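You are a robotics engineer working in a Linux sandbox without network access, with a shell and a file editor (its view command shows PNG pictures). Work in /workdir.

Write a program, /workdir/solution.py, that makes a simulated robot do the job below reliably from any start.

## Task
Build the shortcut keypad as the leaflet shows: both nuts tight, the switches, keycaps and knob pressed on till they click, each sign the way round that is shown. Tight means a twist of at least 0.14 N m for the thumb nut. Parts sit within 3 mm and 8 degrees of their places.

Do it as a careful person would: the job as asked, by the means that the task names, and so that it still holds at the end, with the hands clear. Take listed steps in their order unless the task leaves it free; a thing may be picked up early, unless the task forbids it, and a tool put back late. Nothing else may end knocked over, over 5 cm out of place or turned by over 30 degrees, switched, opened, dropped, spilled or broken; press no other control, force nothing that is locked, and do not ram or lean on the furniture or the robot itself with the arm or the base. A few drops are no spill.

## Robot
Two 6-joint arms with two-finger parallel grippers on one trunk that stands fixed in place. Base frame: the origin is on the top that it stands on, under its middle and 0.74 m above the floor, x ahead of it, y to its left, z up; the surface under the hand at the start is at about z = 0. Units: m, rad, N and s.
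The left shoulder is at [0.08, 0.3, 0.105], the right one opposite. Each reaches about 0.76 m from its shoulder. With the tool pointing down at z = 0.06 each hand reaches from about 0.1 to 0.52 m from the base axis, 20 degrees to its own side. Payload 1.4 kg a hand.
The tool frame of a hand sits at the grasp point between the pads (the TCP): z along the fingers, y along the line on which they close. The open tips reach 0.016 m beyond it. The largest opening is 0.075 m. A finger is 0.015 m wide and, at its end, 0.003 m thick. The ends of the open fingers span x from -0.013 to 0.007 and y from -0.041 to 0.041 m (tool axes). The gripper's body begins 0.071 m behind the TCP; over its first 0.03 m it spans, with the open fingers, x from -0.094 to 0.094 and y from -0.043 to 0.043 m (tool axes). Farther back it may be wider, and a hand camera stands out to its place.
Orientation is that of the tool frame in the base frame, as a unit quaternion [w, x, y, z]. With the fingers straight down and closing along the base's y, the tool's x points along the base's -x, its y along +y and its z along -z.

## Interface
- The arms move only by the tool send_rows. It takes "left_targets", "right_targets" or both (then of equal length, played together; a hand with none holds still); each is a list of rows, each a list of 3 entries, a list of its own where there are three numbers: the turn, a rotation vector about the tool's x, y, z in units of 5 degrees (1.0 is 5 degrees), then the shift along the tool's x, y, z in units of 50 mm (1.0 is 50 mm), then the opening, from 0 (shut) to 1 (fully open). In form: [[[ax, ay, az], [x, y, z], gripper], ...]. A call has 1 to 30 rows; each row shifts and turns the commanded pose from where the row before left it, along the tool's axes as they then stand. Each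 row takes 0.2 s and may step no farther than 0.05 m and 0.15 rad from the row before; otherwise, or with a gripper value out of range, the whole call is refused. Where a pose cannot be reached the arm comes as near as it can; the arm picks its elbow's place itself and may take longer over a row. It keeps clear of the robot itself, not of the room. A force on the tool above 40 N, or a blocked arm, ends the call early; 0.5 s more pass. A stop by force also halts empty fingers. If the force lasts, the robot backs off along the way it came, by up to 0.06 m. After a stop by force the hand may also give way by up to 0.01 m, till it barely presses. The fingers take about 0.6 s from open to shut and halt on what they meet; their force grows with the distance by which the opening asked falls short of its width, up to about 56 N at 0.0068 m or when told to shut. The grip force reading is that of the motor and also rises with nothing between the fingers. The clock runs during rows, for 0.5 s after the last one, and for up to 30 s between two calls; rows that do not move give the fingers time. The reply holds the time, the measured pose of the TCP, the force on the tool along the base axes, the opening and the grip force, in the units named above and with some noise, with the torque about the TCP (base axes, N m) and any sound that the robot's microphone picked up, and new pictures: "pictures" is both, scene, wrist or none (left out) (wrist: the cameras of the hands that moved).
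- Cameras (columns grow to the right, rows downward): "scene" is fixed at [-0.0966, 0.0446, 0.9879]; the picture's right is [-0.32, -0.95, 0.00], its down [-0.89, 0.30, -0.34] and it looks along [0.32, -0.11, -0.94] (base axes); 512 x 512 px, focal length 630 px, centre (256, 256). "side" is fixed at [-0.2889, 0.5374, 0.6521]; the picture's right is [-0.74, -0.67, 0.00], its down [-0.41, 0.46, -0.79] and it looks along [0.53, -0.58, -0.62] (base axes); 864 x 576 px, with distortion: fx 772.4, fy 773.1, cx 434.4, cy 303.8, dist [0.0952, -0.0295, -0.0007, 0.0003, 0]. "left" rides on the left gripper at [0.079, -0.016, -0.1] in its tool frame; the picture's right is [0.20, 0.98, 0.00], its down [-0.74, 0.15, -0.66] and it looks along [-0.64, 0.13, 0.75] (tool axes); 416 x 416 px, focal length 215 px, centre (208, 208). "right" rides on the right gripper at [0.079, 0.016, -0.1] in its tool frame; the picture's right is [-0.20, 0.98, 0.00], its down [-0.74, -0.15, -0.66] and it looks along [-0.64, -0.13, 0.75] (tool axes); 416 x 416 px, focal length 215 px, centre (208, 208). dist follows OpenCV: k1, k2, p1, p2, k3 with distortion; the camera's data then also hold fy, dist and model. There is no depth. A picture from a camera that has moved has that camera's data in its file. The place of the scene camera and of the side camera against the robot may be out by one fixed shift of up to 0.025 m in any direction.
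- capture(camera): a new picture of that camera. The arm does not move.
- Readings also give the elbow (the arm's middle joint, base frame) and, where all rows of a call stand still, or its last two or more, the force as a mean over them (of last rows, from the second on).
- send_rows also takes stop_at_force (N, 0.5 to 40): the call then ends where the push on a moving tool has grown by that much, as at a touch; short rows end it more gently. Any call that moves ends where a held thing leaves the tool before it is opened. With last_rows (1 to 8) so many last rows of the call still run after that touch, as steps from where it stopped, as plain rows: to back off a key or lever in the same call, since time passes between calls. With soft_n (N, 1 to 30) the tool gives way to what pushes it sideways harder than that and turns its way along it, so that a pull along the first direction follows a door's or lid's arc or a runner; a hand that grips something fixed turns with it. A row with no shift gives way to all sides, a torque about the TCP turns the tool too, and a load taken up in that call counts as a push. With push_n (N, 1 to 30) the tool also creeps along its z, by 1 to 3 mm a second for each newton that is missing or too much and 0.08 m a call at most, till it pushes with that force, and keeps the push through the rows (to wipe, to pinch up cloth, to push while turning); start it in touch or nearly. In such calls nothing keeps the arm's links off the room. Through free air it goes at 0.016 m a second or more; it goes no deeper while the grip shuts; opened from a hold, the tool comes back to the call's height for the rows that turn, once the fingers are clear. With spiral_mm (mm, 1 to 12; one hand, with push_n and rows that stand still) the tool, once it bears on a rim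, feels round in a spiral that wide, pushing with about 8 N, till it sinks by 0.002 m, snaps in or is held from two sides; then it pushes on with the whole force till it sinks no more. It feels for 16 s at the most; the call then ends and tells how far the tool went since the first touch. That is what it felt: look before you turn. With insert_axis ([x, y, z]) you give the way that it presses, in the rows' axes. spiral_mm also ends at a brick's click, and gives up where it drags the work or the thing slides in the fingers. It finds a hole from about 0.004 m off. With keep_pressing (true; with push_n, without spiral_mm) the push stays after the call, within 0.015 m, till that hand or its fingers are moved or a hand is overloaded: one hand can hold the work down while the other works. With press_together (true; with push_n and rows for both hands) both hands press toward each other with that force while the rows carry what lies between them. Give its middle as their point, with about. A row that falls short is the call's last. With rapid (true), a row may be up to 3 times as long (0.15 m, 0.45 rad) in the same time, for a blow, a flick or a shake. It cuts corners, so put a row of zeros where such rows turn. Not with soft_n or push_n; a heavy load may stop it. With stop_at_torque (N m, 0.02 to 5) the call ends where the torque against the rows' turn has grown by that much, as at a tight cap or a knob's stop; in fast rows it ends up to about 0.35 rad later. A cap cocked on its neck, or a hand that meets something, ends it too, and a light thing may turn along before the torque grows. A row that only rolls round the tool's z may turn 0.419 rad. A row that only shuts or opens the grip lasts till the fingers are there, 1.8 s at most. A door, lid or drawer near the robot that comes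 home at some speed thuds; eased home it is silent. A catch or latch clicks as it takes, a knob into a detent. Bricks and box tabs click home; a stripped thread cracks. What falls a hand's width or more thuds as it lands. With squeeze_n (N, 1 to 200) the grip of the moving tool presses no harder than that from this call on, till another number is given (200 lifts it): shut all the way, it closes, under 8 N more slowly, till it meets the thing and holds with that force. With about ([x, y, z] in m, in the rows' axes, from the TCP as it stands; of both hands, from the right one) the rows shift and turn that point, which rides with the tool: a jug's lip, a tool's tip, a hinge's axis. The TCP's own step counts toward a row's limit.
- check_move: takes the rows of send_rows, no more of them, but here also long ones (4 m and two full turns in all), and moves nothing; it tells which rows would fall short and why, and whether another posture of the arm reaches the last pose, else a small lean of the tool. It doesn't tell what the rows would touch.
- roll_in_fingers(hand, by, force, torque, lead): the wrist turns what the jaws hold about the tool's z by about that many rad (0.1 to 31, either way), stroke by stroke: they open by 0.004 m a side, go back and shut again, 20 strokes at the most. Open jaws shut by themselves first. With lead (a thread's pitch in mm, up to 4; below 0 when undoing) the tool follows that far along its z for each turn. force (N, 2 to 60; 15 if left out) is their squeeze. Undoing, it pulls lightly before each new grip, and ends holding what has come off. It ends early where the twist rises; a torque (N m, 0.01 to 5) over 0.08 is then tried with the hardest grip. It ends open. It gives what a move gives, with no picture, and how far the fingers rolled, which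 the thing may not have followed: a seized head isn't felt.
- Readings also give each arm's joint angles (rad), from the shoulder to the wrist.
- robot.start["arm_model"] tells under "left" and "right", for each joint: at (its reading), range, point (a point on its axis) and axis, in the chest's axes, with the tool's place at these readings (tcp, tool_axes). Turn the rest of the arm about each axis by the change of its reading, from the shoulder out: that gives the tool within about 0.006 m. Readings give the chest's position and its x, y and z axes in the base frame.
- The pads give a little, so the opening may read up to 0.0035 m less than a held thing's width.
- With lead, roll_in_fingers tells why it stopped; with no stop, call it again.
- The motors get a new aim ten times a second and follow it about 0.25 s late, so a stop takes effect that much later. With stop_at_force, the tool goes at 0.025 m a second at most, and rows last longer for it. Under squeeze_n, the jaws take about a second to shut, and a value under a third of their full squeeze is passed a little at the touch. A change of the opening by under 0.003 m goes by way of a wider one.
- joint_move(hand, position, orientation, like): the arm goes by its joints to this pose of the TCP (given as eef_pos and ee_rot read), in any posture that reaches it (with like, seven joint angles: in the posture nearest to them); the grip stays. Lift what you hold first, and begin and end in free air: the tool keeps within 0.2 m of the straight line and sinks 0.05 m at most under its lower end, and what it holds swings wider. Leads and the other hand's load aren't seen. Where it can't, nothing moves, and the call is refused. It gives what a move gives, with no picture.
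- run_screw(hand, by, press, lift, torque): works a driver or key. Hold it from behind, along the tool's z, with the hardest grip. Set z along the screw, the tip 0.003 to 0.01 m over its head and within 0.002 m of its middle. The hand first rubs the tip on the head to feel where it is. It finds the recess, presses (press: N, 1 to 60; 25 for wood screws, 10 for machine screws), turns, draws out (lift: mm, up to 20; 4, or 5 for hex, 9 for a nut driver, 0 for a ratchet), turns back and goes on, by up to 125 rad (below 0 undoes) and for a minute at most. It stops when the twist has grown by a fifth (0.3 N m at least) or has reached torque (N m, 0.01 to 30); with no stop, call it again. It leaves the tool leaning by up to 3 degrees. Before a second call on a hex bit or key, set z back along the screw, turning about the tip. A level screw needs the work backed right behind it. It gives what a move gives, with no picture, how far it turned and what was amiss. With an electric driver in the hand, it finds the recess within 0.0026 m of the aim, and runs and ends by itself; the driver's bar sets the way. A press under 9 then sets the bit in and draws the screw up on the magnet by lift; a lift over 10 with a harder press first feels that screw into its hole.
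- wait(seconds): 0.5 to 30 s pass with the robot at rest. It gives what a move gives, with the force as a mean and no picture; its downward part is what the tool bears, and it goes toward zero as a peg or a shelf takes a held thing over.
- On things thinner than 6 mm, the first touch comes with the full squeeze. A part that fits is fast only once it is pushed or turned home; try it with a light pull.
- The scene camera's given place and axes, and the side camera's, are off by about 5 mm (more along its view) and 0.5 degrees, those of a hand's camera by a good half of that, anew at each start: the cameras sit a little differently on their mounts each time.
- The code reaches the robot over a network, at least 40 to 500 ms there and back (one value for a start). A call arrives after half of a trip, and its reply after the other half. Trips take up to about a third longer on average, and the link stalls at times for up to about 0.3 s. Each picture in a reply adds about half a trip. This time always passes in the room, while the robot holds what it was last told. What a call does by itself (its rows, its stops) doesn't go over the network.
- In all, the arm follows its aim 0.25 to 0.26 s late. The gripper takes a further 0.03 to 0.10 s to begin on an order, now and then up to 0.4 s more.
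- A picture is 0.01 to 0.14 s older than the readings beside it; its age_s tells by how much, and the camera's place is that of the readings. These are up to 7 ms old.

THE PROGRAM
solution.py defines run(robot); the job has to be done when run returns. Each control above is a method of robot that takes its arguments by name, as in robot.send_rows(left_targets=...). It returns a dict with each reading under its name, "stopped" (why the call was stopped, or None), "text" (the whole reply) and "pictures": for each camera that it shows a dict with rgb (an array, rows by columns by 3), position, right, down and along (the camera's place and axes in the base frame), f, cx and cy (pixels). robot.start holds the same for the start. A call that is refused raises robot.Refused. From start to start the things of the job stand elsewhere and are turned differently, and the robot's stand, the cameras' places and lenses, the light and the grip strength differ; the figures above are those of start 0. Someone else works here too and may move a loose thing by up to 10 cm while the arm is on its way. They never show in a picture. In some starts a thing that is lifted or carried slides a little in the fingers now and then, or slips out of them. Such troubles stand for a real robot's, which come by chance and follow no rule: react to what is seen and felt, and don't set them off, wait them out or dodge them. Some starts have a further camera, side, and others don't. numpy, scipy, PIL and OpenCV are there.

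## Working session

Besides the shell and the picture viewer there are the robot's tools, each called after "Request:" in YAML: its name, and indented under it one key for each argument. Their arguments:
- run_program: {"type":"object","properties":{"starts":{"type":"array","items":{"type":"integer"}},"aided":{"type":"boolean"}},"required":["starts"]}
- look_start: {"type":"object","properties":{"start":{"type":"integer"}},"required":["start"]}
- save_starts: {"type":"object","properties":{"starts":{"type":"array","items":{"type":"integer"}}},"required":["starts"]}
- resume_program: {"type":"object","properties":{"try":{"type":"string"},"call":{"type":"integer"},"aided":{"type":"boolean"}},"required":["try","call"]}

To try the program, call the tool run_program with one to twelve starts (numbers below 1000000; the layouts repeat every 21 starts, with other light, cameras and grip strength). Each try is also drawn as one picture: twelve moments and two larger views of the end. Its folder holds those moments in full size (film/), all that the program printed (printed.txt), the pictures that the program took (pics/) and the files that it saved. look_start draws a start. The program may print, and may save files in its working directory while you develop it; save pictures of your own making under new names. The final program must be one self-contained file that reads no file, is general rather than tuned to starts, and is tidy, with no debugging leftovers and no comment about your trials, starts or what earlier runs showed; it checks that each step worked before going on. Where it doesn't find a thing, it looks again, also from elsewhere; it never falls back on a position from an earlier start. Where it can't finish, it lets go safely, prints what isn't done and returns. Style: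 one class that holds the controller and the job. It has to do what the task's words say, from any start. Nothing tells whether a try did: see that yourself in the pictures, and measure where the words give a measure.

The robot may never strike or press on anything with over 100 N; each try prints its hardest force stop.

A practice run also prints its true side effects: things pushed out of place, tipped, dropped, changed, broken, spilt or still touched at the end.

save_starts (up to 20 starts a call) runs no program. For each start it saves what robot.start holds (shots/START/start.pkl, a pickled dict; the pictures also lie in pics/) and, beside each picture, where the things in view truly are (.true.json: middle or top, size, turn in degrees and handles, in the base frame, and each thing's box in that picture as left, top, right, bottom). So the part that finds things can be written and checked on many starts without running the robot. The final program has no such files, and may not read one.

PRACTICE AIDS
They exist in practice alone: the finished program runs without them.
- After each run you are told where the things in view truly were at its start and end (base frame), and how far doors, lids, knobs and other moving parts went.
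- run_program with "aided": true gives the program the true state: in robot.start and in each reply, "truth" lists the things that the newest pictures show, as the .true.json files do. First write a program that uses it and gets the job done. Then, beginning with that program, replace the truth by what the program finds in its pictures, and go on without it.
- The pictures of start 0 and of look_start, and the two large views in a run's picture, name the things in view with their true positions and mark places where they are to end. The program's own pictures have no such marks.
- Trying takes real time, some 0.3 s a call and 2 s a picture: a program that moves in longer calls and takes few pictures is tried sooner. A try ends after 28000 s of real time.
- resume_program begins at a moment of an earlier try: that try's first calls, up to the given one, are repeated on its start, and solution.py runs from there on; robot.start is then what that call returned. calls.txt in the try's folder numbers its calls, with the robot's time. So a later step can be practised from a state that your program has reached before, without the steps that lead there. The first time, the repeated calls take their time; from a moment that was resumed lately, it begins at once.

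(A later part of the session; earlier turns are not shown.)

Request:
run_program:
  starts: [148,149,150,152,154,155,156,130]
  aided: true

```text
start 148: the program ran to its end; ended at 108 s after 40 calls; force stops 0; side effects: none; picture: runs/062_start148/film.png
truly, at the start (base frame, m): keypad base middle [0.118, -0.071, 0.019], turned 93.0 degrees; circuit board middle [0.346, -0.059, 0.019], turned -87.0 degrees; switch plate middle [0.435, -0.059, 0.012], turned -91.0 degrees; thumb nut middle [0.439, 0.083, 0.007], turned -23.0 degrees; thumb nut middle [0.153, 0.262, 0.007], turned 134.0 degrees; red key switch middle [0.228, 0.185, 0.008], turned -138.0 degrees; blue key switch middle [0.187, -0.191, 0.008], turned -149.0 degrees; yellow key switch middle [0.242, -0.004, 0.008], turned 76.0 degrees; green key switch middle [0.333, 0.195, 0.008], turned -159.0 degrees; brown key switch middle [0.384, 0.224, 0.008], turned 126.0 degrees; teal keycap middle [0.031, -0.102, 0.006], turned 130.0 degrees; orange keycap middle [0.441, -0.281, 0.006], turned 76.0 degrees; purple keycap middle [0.195, -0.046, 0.006], turned 128.0 degrees; pink keycap middle [0.242, -0.353, 0.006], turned 48.0 degrees; cream keycap middle [0.286, -0.296, 0.006], turned -52.0 degrees; knurled knob middle [0.227, -0.131, 0.009], turned 48.0 degrees
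truly, at the end (base frame, m): keypad base middle [0.118, -0.071, 0.019], turned 93.0 degrees; circuit board middle [0.346, -0.059, 0.019], turned -87.0 degrees; switch plate middle [0.435, -0.059, 0.012], turned -91.0 degrees; thumb nut middle [0.439, 0.083, 0.007], turned -23.0 degrees; thumb nut middle [0.153, 0.262, 0.007], turned 134.0 degrees; red key switch middle [0.228, 0.185, 0.008], turned -138.0 degrees; blue key switch middle [0.187, -0.191, 0.008], turned -149.0 degrees; yellow key switch middle [0.242, -0.004, 0.008], turned 76.0 degrees; green key switch middle [0.333, 0.195, 0.008], turned -159.0 degrees; brown key switch middle [0.384, 0.224, 0.008], turned 126.0 degrees; teal keycap middle [0.031, -0.102, 0.006], turned 130.0 degrees; orange keycap middle [0.441, -0.281, 0.006], turned 76.0 degrees; purple keycap middle [0.192, -0.122, 0.006], turned 128.0 degrees; pink keycap middle [0.242, -0.353, 0.006], turned 48.0 degrees; cream keycap middle [0.286, -0.296, 0.006], turned -52.0 degrees; knurled knob middle [0.227, -0.131, 0.009], turned 48.0 degrees
EXC IndexError('list index out of range')
cpu 25

start 149: the program ran to its end; ended at 111 s after 40 calls; force stops 0; side effects: none; picture: runs/062_start149/film.png
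truly, at the start (base frame, m): keypad base middle [0.234, -0.091, 0.019], turned -98.0 degrees; circuit board middle [0.354, -0.097, 0.019], turned -87.0 degrees; switch plate middle [0.45, -0.099, 0.012], turned -83.0 degrees; thumb nut middle [0.293, 0.19, 0.007], turned 117.0 degrees; thumb nut middle [0.172, 0.1, 0.007], turned -40.0 degrees; red key switch middle [0.343, 0.067, 0.008], turned 141.0 degrees; blue key switch middle [0.152, -0.017, 0.008], turned 84.0 degrees; yellow key switch middle [0.224, 0.099, 0.008], turned 83.0 degrees; green key switch middle [0.44, 0.115, 0.008], turned 96.0 degrees; brown key switch middle [0.329, 0.243, 0.008], turned 48.0 degrees; teal keycap middle [0.147, -0.178, 0.006], turned 31.0 degrees; orange keycap middle [0.207, -0.33, 0.006], turned 109.0 degrees; purple keycap middle [0.094, -0.134, 0.006], turned 49.0 degrees; pink keycap middle [0.428, -0.251, 0.006], turned 31.0 degrees; cream keycap middle [0.338, -0.415, 0.006], turned -48.0 degrees; knurled knob middle [0.3, -0.303, 0.009], turned -97.0 degrees
truly, at the end (base frame, m): keypad base middle [0.234, -0.091, 0.019], turned -98.0 degrees; circuit board middle [0.354, -0.097, 0.019], turned -87.0 degrees; switch plate middle [0.45, -0.099, 0.012], turned -83.0 degrees; thumb nut middle [0.293, 0.19, 0.007], turned 117.0 degrees; thumb nut middle [0.172, 0.1, 0.007], turned -40.0 degrees; red key switch middle [0.343, 0.067, 0.008], turned 141.0 degrees; blue key switch middle [0.152, -0.017, 0.008], turned 84.0 degrees; yellow key switch middle [0.224, 0.099, 0.008], turned 83.0 degrees; green key switch middle [0.44, 0.115, 0.008], turned 96.0 degrees; brown key switch middle [0.329, 0.243, 0.008], turned 48.0 degrees; teal keycap middle [0.147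, -0.178, 0.006], turned 31.0 degrees; orange keycap middle [0.207, -0.33, 0.006], turned 109.0 degrees; purple keycap middle [0.094, -0.134, 0.006], turned 49.0 degrees; pink keycap middle [0.428, -0.251, 0.006], turned 31.0 degrees; cream keycap middle [0.338, -0.415, 0.006], turned -48.0 degrees; knurled knob middle [0.3, -0.303, 0.009], turned -97.0 degrees
EXC IndexError('list index out of range')
cpu 24

start 150: the program ran to its end; ended at 124 s after 42 calls; force stops 0; side effects: none; picture: runs/062_start150/film.png
truly, at the start (base frame, m): keypad base middle [0.215, -0.013, 0.019], turned -87.0 degrees; circuit board middle [0.343, 0.266, 0.009], turned 151.0 degrees; switch plate middle [0.399, -0.056, 0.012], turned -88.0 degrees; thumb nut middle [0.297, 0.13, 0.007], turned -127.0 degrees; thumb nut middle [0.247, 0.15, 0.007], turned -113.0 degrees; red key switch middle [0.347, 0.103, 0.008], turned 162.0 degrees; blue key switch middle [0.14, -0.02, 0.008], turned 60.0 degrees; yellow key switch middle [-0.004, 0.209, 0.008], turned -40.0 degrees; green key switch middle [0.285, 0.035, 0.008], turned -79.0 degrees; brown key switch middle [0.158, 0.153, 0.008], turned 165.0 degrees; teal keycap middle [0.36, -0.271, 0.006], turned -172.0 degrees; orange keycap middle [0.285, 0.07, 0.006], turned 109.0 degrees; purple keycap middle [0.121, -0.098, 0.006], turned 162.0 degrees; pink keycap middle [0.04, -0.077, 0.006], turned 85.0 degrees; cream keycap middle [0.248, -0.26, 0.006], turned -138.0 degrees; knurled knob middle [0.15, -0.26, 0.009], turned 16.0 degrees
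truly, at the end (base frame, m): keypad base middle [0.215, -0.013, 0.019], turned -87.0 degrees; circuit board middle [0.343, 0.266, 0.009], turned 151.0 degrees; switch plate middle [0.399, -0.056, 0.012], turned -88.0 degrees; thumb nut middle [0.297, 0.13, 0.007], turned -127.0 degrees; thumb nut middle [0.247, 0.15, 0.007], turned -113.0 degrees; red key switch middle [0.347, 0.103, 0.008], turned 162.0 degrees; blue key switch middle [0.14, -0.02, 0.008], turned 60.0 degrees; yellow key switch middle [-0.004, 0.209, 0.008], turned -40.0 degrees; green key switch middle [0.285, 0.035, 0.008], turned -79.0 degrees; brown key switch middle [0.158, 0.153, 0.008], turned 165.0 degrees; teal keycap middle [0.36, -0.271, 0.006], turned -172.0 degrees; orange keycap middle [0.285, 0.07, 0.006], turned 109.0 degrees; purple keycap middle [0.121, -0.098, 0.006], turned 162.0 degrees; pink keycap middle [0.04, -0.077, 0.006], turned 85.0 degrees; cream keycap middle [0.248, -0.26, 0.006], turned -138.0 degrees; knurled knob middle [0.15, -0.26, 0.009], turned 16.0 degrees
EXC IndexError('list index out of range')
cpu 26

start 152: the program ran to its end; ended at 105 s after 40 calls; force stops 0; side effects: none; picture: runs/062_start152/film.png
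truly, at the start (base frame, m): keypad base middle [0.226, 0.323, 0.019], turned -85.0 degrees; circuit board middle [0.166, 0.101, 0.009], turned -148.0 degrees; switch plate middle [0.44, 0.339, 0.012], turned -89.0 degrees; thumb nut middle [0.312, 0.394, 0.007], turned -63.0 degrees; thumb nut middle [0.329, 0.445, 0.007], turned 32.0 degrees; red key switch middle [0.363, 0.407, 0.008], turned 175.0 degrees; blue key switch middle [0.269, 0.542, 0.008], turned 44.0 degrees; yellow key switch middle [0.028, 0.488, 0.008], turned 165.0 degrees; green key switch middle [0.416, 0.571, 0.008], turned -122.0 degrees; brown key switch middle [0.143, 0.243, 0.008], turned 34.0 degrees; teal keycap middle [0.381, 0.151, 0.006], turned -118.0 degrees; orange keycap middle [0.413, 0.023, 0.006], turned 80.0 degrees; purple keycap middle [0.302, 0.027, 0.006], turned -105.0 degrees; cream keycap middle [0.435, 0.146, 0.006], turned -101.0 degrees; knurled knob middle [0.336, 0.145, 0.009], turned -81.0 degrees; output transformer middle [0.39, -0.19, 0.022], turned -90.0 degrees
truly, at the end (base frame, m): keypad base middle [0.226, 0.323, 0.019], turned -85.0 degrees; circuit board middle [0.166, 0.101, 0.009], turned -148.0 degrees; switch plate middle [0.44, 0.339, 0.012], turned -89.0 degrees; thumb nut middle [0.312, 0.394, 0.007], turned -63.0 degrees; thumb nut middle [0.329, 0.445, 0.007], turned 32.0 degrees; red key switch middle [0.363, 0.407, 0.008], turned 175.0 degrees; blue key switch middle [0.269, 0.542, 0.008], turned 44.0 degrees; yellow key switch middle [0.028, 0.488, 0.008], turned 165.0 degrees; green key switch middle [0.416, 0.571, 0.008], turned -122.0 degrees; brown key switch middle [0.143, 0.243, 0.008], turned 34.0 degrees; teal keycap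 middle [0.381, 0.151, 0.006], turned -118.0 degrees; orange keycap middle [0.413, 0.023, 0.006], turned 80.0 degrees; purple keycap middle [0.302, 0.027, 0.006], turned -105.0 degrees; pink keycap middle [0.11, 0.376, 0.006], turned 3.0 degrees; cream keycap middle [0.435, 0.146, 0.006], turned -101.0 degrees; knurled knob middle [0.336, 0.145, 0.009], turned -81.0 degrees
EXC IndexError('list index out of range')
cpu 25

start 154: the program ran to its end; ended at 123 s after 40 calls; force stops 0; side effects: none; picture: runs/062_start154/film.png
truly, at the start (base frame, m): keypad base middle [0.248, 0.164, 0.019], turned -88.0 degrees; circuit board middle [0.362, 0.27, 0.018], turned 74.0 degrees; switch plate middle [0.424, 0.194, 0.012], turned -97.0 degrees; thumb nut middle [0.11, 0.218, 0.007], turned -30.0 degrees; thumb nut middle [0.165, 0.267, 0.007], turned -56.0 degrees; red key switch middle [0.158, 0.127, 0.008], turned 171.0 degrees; blue key switch middle [0.222, 0.328, 0.008], turned -24.0 degrees; yellow key switch middle [0.398, 0.485, 0.008], turned 75.0 degrees; green key switch middle [0.451, 0.34, 0.008], turned -58.0 degrees; brown key switch middle [0.183, 0.445, 0.008], turned -142.0 degrees; teal keycap middle [0.317, 0.036, 0.006], turned 131.0 degrees; orange keycap middle [0.249, 0.0, 0.006], turned 75.0 degrees; purple keycap middle [0.401, -0.021, 0.006], turned -180.0 degrees; pink keycap middle [0.221, -0.098, 0.006], turned 108.0 degrees; cream keycap middle [0.046, 0.159, 0.006], turned -148.0 degrees; knurled knob middle [0.119, -0.013, 0.009], turned 148.0 degrees
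truly, at the end (base frame, m): keypad base middle [0.248, 0.164, 0.019], turned -88.0 degrees; circuit board middle [0.362, 0.27, 0.018], turned 74.0 degrees; switch plate middle [0.424, 0.194, 0.012], turned -97.0 degrees; thumb nut middle [0.11, 0.218, 0.007], turned -30.0 degrees; thumb nut middle [0.165, 0.267, 0.007], turned -56.0 degrees; red key switch middle [0.158, 0.127, 0.008], turned 171.0 degrees; blue key switch middle [0.222, 0.328, 0.008], turned -24.0 degrees; yellow key switch middle [0.398, 0.485, 0.008], turned 75.0 degrees; green key switch middle [0.451, 0.34, 0.008], turned -58.0 degrees; brown key switch middle [0.183, 0.445, 0.008], turned -142.0 degrees; teal keycap middle [0.317, 0.036, 0.006], turned 131.0 degrees; orange keycap middle [0.249, 0.0, 0.006], turned 75.0 degrees; purple keycap middle [0.401, -0.021, 0.006], turned -180.0 degrees; pink keycap middle [0.221, -0.098, 0.006], turned 108.0 degrees; cream keycap middle [0.046, 0.159, 0.006], turned -148.0 degrees; knurled knob middle [0.119, -0.013, 0.009], turned 148.0 degrees
EXC IndexError('list index out of range')
cpu 25

start 155: the program ran to its end; ended at 118 s after 40 calls; force stops 0; side effects: none; picture: runs/062_start155/film.png
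truly, at the start (base frame, m): keypad base middle [0.245, -0.097, 0.019], turned -88.0 degrees; circuit board middle [0.347, -0.05, 0.019], turned -90.0 degrees; switch plate middle [0.444, -0.081, 0.012], turned -91.0 degrees; thumb nut middle [0.156, -0.057, 0.007], turned -140.0 degrees; thumb nut middle [0.171, 0.258, 0.007], turned -149.0 degrees; red key switch middle [0.336, 0.105, 0.008], turned 78.0 degrees; blue key switch middle [0.416, 0.086, 0.008], turned 12.0 degrees; yellow key switch middle [0.044, 0.104, 0.008], turned 140.0 degrees; green key switch middle [0.457, 0.051, 0.008], turned 83.0 degrees; brown key switch middle [0.306, 0.195, 0.008], turned 145.0 degrees; teal keycap middle [0.415, -0.248, 0.006], turned -149.0 degrees; orange keycap middle [0.226, -0.363, 0.006], turned 136.0 degrees; purple keycap middle [0.317, -0.233, 0.006], turned 66.0 degrees; pink keycap middle [0.149, -0.106, 0.006], turned -177.0 degrees; cream keycap middle [0.37, -0.318, 0.006], turned 175.0 degrees; knurled knob middle [0.249, -0.278, 0.009], turned 130.0 degrees
truly, at the end (base frame, m): keypad base middle [0.245, -0.097, 0.019], turned -88.0 degrees; circuit board middle [0.347, -0.05, 0.019], turned -90.0 degrees; switch plate middle [0.444, -0.081, 0.012], turned -91.0 degrees; thumb nut middle [0.156, -0.057, 0.007], turned -140.0 degrees; thumb nut middle [0.171, 0.258, 0.007], turned -149.0 degrees; red key switch middle [0.336, 0.105, 0.008], turned 78.0 degrees; blue key switch middle [0.416, 0.086, 0.008], turned 12.0 degrees; yellow key switch middle [0.044, 0.104, 0.008], turned 140.0 degrees; green key switch middle [0.457, 0.051, 0.008], turned 83.0 degrees; brown key switch middle [0.306, 0.195, 0.008], turned 145.0 degrees; teal keycap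 middle [0.415, -0.248, 0.006], turned -149.0 degrees; orange keycap middle [0.226, -0.363, 0.006], turned 136.0 degrees; purple keycap middle [0.317, -0.233, 0.006], turned 66.0 degrees; pink keycap middle [0.149, -0.106, 0.006], turned -177.0 degrees; cream keycap middle [0.37, -0.318, 0.006], turned 175.0 degrees; knurled knob middle [0.249, -0.278, 0.009], turned 130.0 degrees
EXC IndexError('list index out of range')
cpu 25

start 156: the program ran to its end; ended at 110 s after 36 calls; force stops 0; side effects: none; picture: runs/062_start156/film.png
truly, at the start (base frame, m): keypad base middle [0.239, -0.114, 0.019], turned -91.0 degrees; circuit board middle [0.366, 0.194, 0.009], turned 88.0 degrees; switch plate middle [0.436, -0.097, 0.012], turned -99.0 degrees; thumb nut middle [0.271, 0.144, 0.007], turned 61.0 degrees; thumb nut middle [0.21, 0.037, 0.007], turned 147.0 degrees; red key switch middle [0.13, 0.013, 0.008], turned -80.0 degrees; blue key switch middle [0.282, 0.034, 0.008], turned 146.0 degrees; yellow key switch middle [0.132, -0.058, 0.008], turned -81.0 degrees; green key switch middle [0.196, 0.185, 0.008], turned 50.0 degrees; brown key switch middle [0.152, 0.129, 0.008], turned 8.0 degrees; teal keycap middle [0.388, -0.314, 0.006], turned -107.0 degrees; orange keycap middle [0.15, -0.184, 0.006], turned -102.0 degrees; purple keycap middle [0.172, -0.233, 0.006], turned -76.0 degrees; pink keycap middle [0.166, -0.32, 0.006], turned 54.0 degrees; cream keycap middle [0.295, -0.338, 0.006], turned 145.0 degrees; knurled knob middle [0.338, -0.175, 0.009], turned -53.0 degrees
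truly, at the end (base frame, m): keypad base middle [0.239, -0.114, 0.019], turned -91.0 degrees; circuit board middle [0.366, 0.194, 0.009], turned 88.0 degrees; switch plate middle [0.436, -0.097, 0.012], turned -99.0 degrees; thumb nut middle [0.271, 0.144, 0.007], turned 61.0 degrees; thumb nut middle [0.21, 0.037, 0.007], turned 147.0 degrees; red key switch middle [0.13, 0.013, 0.008], turned -80.0 degrees; blue key switch middle [0.282, 0.034, 0.008], turned 146.0 degrees; yellow key switch middle [0.132, -0.058, 0.008], turned -81.0 degrees; green key switch middle [0.196, 0.185, 0.008], turned 50.0 degrees; brown key switch middle [0.152, 0.129, 0.008], turned 8.0 degrees; teal keycap middle [0.388, -0.314, 0.006], turned -107.0 degrees; orange keycap middle [0.15, -0.184, 0.006], turned -102.0 degrees; purple keycap middle [0.172, -0.233, 0.006], turned -76.0 degrees; pink keycap middle [0.166, -0.32, 0.006], turned 54.0 degrees; cream keycap middle [0.295, -0.338, 0.006], turned 145.0 degrees; knurled knob middle [0.338, -0.175, 0.009], turned -53.0 degrees
EXC IndexError('list index out of range')
cpu 25

start 130: the program ran to its end; ended at 114 s after 40 calls; force stops 0; side effects: none; picture: runs/062_start130/film.png
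truly, at the start (base frame, m): keypad base middle [0.197, -0.121, 0.019], turned -1.0 degrees; circuit board middle [0.377, 0.032, 0.015], turned -106.0 degrees; switch plate middle [0.419, -0.099, 0.012], turned -89.0 degrees; thumb nut middle [0.237, 0.086, 0.007], turned 18.0 degrees; thumb nut middle [0.295, 0.24, 0.007], turned 139.0 degrees; red key switch middle [0.125, -0.007, 0.008], turned 159.0 degrees; blue key switch middle [0.282, -0.271, 0.008], turned -159.0 degrees; yellow key switch middle [0.288, -0.045, 0.008], turned -152.0 degrees; green key switch middle [0.107, 0.137, 0.008], turned 30.0 degrees; brown key switch middle [0.298, 0.002, 0.008], turned 175.0 degrees; teal keycap middle [0.123, -0.385, 0.006], turned 31.0 degrees; orange keycap middle [0.171, -0.305, 0.006], turned -69.0 degrees; purple keycap middle [0.247, -0.031, 0.006], turned -33.0 degrees; pink keycap middle [0.144, -0.261, 0.006], turned -88.0 degrees; cream keycap middle [0.178, -0.216, 0.006], turned 90.0 degrees; knurled knob middle [0.225, -0.36, 0.009], turned -159.0 degrees
truly, at the end (base frame, m): keypad base middle [0.197, -0.121, 0.019], turned -1.0 degrees; circuit board middle [0.377, 0.032, 0.015], turned -106.0 degrees; switch plate middle [0.419, -0.099, 0.012], turned -89.0 degrees; thumb nut middle [0.237, 0.086, 0.007], turned 18.0 degrees; thumb nut middle [0.295, 0.24, 0.007], turned 139.0 degrees; red key switch middle [0.125, -0.007, 0.008], turned 159.0 degrees; blue key switch middle [0.282, -0.271, 0.008], turned -159.0 degrees; yellow key switch middle [0.288, -0.045, 0.008], turned -152.0 degrees; green key switch middle [0.107, 0.137, 0.008], turned 30.0 degrees; brown key switch middle [0.298, 0.002, 0.008], turned 175.0 degrees; orange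 keycap middle [0.171, -0.305, 0.006], turned -69.0 degrees; purple keycap middle [0.247, -0.031, 0.006], turned -33.0 degrees; pink keycap middle [0.144, -0.261, 0.006], turned -88.0 degrees; cream keycap middle [0.178, -0.216, 0.006], turned 90.0 degrees; knurled knob middle [0.225, -0.36, 0.009], turned -159.0 degrees; scrap tray middle [0.18, 0.575, 0.011], turned -90.0 degrees
EXC IndexError('list index out of range')
cpu 24
```

```bash
cd /workdir && tail -20 runs/062_start148/log.txt && cat exp062.py | tail -90 && cat dv.py && cat mk.sh
```

```text
                                      ~~~~~~~~^^^^^^^
  File "/workdir/kp.py", line 1811, in fit
    self.bring(thing)
    ~~~~~~~~~~^^^^^^^
  File "/workdir/kp.py", line 1785, in bring
    if self.unlatched() or not self.pick(thing, plan):
                               ~~~~~~~~~^^^^^^^^^^^^^
  File "/workdir/kp.py", line 1340, in pick
    if not self.confirm(thing, view):
           ~~~~~~~~~~~~^^^^^^^^^^^^^
  File "/workdir/kp.py", line 1031, in confirm
    self.note('confirm', thing.name, fit.sure, (getattr(fit, 'pose', thing.pose) - thing.pose)[:3, 3] / MM, [form.kind for form in thing.forms].index(getattr(fit, 'kind', thing.kind)), view, getattr(fit, 'shape', thing.shape), getattr(fit, 'pose', thing.pose))
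    ~~~~~~~~~^^^^^^^^^^^^^^^^^^^^^^^^^^^^^^^^^^^^^^^^^^^^^^^^^^^^^^^^^^^^^^^^^^^^^^^^^^^^^^^^^^^^^^^^^^^^^^^^^^^^^^^^^^^^^^^^^^^^^^^^^^^^^^^^^^^^^^^^^^^^^^^^^^^^^^^^^^^^^^^^^^^^^^^^^^^^^^^^^^^^^^^^^^^^^^^^^^^^^^^^^^^^^^^^^^^^^^^^^^^^^^^^^^^^^^^^^^^^^^^^^^^^^^^
  File "solution.py", line 18, in <lambda>
    note,s.note=s.note,lambda *w:None if w[0]=='checkpoint' else note(*w)
                                                                 ~~~~^^^^
  File "/workdir/dv.py", line 52, in note
    key=s.cur.replace('first ','').replace('second ','').split()[0];me=[t for t in s.things if t.name==s.cur]
        ~~~~~~~~~~~~~~~~~~~~~~~~~~~~~~~~~~~~~~~~~~~~~~~~~~~~~~~~^^^
IndexError: list index out of range
import sys,os;sys.path.insert(0,'/workdir')
from dv import *
S=int(os.getcwd().split('start')[-1])
class Exp(Dev):
    limit=800;feather=0;lean=np.eye(4)
    def ease_grip(s,arm):
        s.grip(arm,0,squeeze_n=LIGHT)
        if s.feather: s.grip(arm,arm.gap-(s.feather-1)*.2*MM)
        s.note('easedgrip',s.feather,arm.gap/MM,s.reply[arm.name+'_finger_force'],s.sounds)
    def align(s,arm,pose): Dev.align(s,arm,pose@s.lean)
    def show(s,tag):
        r=s.robot.capture(camera='scene')
        s.note(tag,s.unlatched(),[(t['name'][:9],int(round(t['foot_top_z'][0]*1e3)),t['turn'] if 'turn' in t else t.get('yaw')) for t in r.get('truth') or [] if any(k in t['name'] for k in('purple','yellow','keypad base'))])
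    def build(s):
        T=s.things;cap=T[12];rest=[t for t in T[6:]]
        for t in rest+s.nuts: t.done=True
        clear,s.stand_clear=s.stand_clear,lambda:None
        note,s.note=s.note,lambda *w:None if w[0]=='checkpoint' else note(*w)
        Dev.build(s)
        for t in s.nuts: t.done=False
        Dev.build(s);s.cur=cap.name
        for k in range(S,S+30):
            s.feather=k%3;s.push=[7,11][k//3%2];ax=k//2%4
            s.lean=twist([0,0,0,*(2.5*DEG*np.array([np.cos(ax*np.pi/2),np.sin(ax*np.pi/2),0]))]);s.sprung=0
            s.note('TRIAL',s.feather,s.push,ax)
            for _ in range(8):
                if cap.slot is None:
                    try: s.bring(cap)
                    except Mishap as m: s.note('MISHAP',str(m));s.recover(cap)
            s.note('MOUNTED',s.feather,ax,s.sounds);s.lean=np.eye(4)
            if not s.unlatched():
                arm=s.grip_cap(cap);n=s.sprung
                s.bear(arm,level(*s.held(arm)[:2,3],CAP.seat,heading(s.held(arm))),8);aim=arm.aim.copy()
                spin=np.linalg.solve(s.jacobian(arm,arm.link,arm.hold),[0,0,0,*(s.base.pose[:3,1]*DEG)])
                for a in (1,-1,2,-2,3,-3,4,-4):
                    if s.sprung>n: break
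                    s.send(arm,np.linspace(arm.aim,aim+a*spin,4)[1:],free=False)
                s.send(arm,np.linspace(arm.aim,aim,4)[1:],free=False);s.release(arm,22*MM);s.withdraw(arm)
            s.note('PROVOKED',s.unlatched())
            for _ in range(3):
                if s.unlatched(): s.reseat(cap);s.show('RESEATED')
                if s.unlatched(): s.press_home(cap);s.show('PRESSED')
            if s.unlatched(): return
            arm=s.grip_cap(cap);s.sounds=[];arm.load=cap;s.ease_grip(arm);s.grip(arm,0,squeeze_n=6);cap.slot=None;s.put_aside(arm);s.show('OFF')
            while s.unlatched(): s.sprung=0;s.make_fast()
def run(robot): session(robot,Exp)
import os
for k in('OMP_NUM_THREADS','OPENBLAS_NUM_THREADS'): os.environ[k]='1'
import sys,pickle,glob,time; sys.path.insert(0,'/workdir')
from kp import *
import kp
cv2.setNumThreads(1)
np.set_printoptions(suppress=True,linewidth=220,precision=1)
class Tap:
    """logs every call"""
    def __init__(s,r): s.r=r;s.start=r.start;s.Refused=r.Refused;s.log=[('start',{},r.start)]
    def __getattr__(s,n):
        def f(**k):
            r=getattr(s.r,n)(**k);s.log.append((n,k,r));return r
        return f
def pack(v): return Record(**{**vars(v),'image':v.image.astype(np.uint8)})
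def save(b,name='state.pkl',**extra):
    d={k:v for k,v in vars(b).items() if k not in('robot','reply','views')};d['views']=[pack(v) for v in b.views];d.update(extra);pickle.dump(d,open(name,'wb'))
def restore(run,name='state.pkl',cls=None):
    b=object.__new__(cls or KeypadBuilder);vars(b).update(pickle.load(open((glob.glob('/workdir/runs/'+run)+glob.glob('/workdir/st/'+run))[0]+'/'+name,'rb')))
    for v in b.views+getattr(b,'close',[]): v.image=v.image.astype(np.float32)
    return b
KINDS=dict(base=BASE,board=BOARD,plate=PLATE,nut=NUT,switch=SWITCH,keycap=CAP,knob=KNOB)
def rekind(b):
    new=leaflet()
    for n in new:
        t=[t for t in b.things if t.name==n.name][0];k=[f.kind for f in t.forms].index(t.kind) if hasattr(t,'forms') else 0
        vars(n).update({a:v for a,v in vars(t).items() if a in('pose','slot','done','upset','turned','tried')},**vars(n.forms[min(k,len(n.forms)-1)]))
    for a in b.arms:
        if a.load: a.load=[n for n in new if n.name==a.load.name][0]
    b.things=new;b.base,b.board,b.plate=new[:3];b.nuts=new[3:5]
    for k,v in dict(rear=level(.6),clicks=0,table=((.26,0),(.32,.7))).items(): vars(b).setdefault(k,v)
    return b
def fmt(x):
    if isinstance(x,np.ndarray): return '['+' '.join('%.1f'%v for v in x.ravel())+']'
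    if isinstance(x,(float,np.floating)): return '%.2f'%x if abs(x)<1 else '%.1f'%x
    return str(x)
class Dev(KeypadBuilder):
    """logs notes to log.txt, fits to fits.pkl, checkpoints to cp_N.pkl"""
    calls0=0;stop=None;cur='';limit=1700
    def calls(s): return s.calls0+len(s.robot.log)-1
    def note(s,*w):
        if w[0]=='short?' and not w[1]: return
        if w[0]=='checkpoint':
            pickle.dump({**{k:v for k,v in vars(s).items() if k not in('robot','reply','views','fits')},'views':[Record(**{**vars(v),'image':None,'free':None}) for v in s.views],'calls0':s.calls()},open('cp_%s.pkl'%w[1].replace(' ','_'),'wb'))
            if not s.calls0 and w[1]=='board': save(s)
        k=[i for i,x in enumerate(w) if hasattr(x,'camera')]
        if k:
            v=w[k[0]];s.fits=getattr(s,'fits',[]);w,rest=w[:k[0]]+('#%d'%len(s.fits),),w[k[0]+1:]
            s.fits.append((w[0],s.calls(),Record(**{**vars(pack(v)),'arm':Record(name=v.arm.name,lens=v.arm.lens)}),*[np.array(x,np.float32) for x in rest],s.reply.get('truth')))
        if w[0]=='checkpoint': s.cur=w[1]
        if w[0] in('ends','located','confirm','load','sunk','eased','MISHAP','gap','left','aligned'):
            key=s.cur.replace('first ','').replace('second ','').split()[0];me=[t for t in s.things if t.name==s.cur]
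            T=[t for t in s.reply.get('truth') or [] if key in t['name']]
            if T and me and me[0].pose is not None:
                a=s.busy;p=(s.tool(a)[:3,3] if a else me[0].pose[:3,3]);t=min(T,key=lambda t:norm(np.array(t['centre'])-p))
                w=w+('| z%d-%d t%d'%(t['foot_top_z'][0]*1e3,t['foot_top_z'][1]*1e3,t['tilt']),)+((np.array(t['centre'][:2])*1e3,) if w[0]=='MISHAP' else ())
        if s.calls()>s.limit: raise KeyboardInterrupt
        open('log.txt','a').write('%d %.0fs '%(s.calls(),s.reply['clock'])+' '.join(map(fmt,w))+'\n')
        if w[0]=='checkpoint' and w[1]==s.stop: raise KeyboardInterrupt
def session(robot,cls=Dev,resume=None,stop=None,job=None):
    import traceback
    r=Tap(robot)
    if resume:
        b=object.__new__(cls);vars(b).update(pickle.load(open(glob.glob('/workdir/runs/'+resume[0])[0]+'/cp_%s.pkl'%resume[1],'rb')));rekind(b);b.robot=r;b.reply=robot.start
    else: b=cls(r)
    b.stop=stop
    try: (job or cls.work)(b)
    except KeyboardInterrupt: pass
    except Exception as e: open('log.txt','a').write(traceback.format_exc());print('EXC',repr(e)[:200])
    finally:
        pickle.dump(getattr(b,'fits',[]),open('fits.pkl','wb'));pickle.dump([(n,k,{a:c for a,c in x.items() if a!='pictures'}) for n,k,x in r.log],open('log.pkl','wb'));print('cpu %.0f'%time.process_time())
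#!/bin/sh
cd /workdir; cat src/*.py > kp.py; python3 -m pyflakes kp.py 2>/dev/null; python3 -c "import kp"
```

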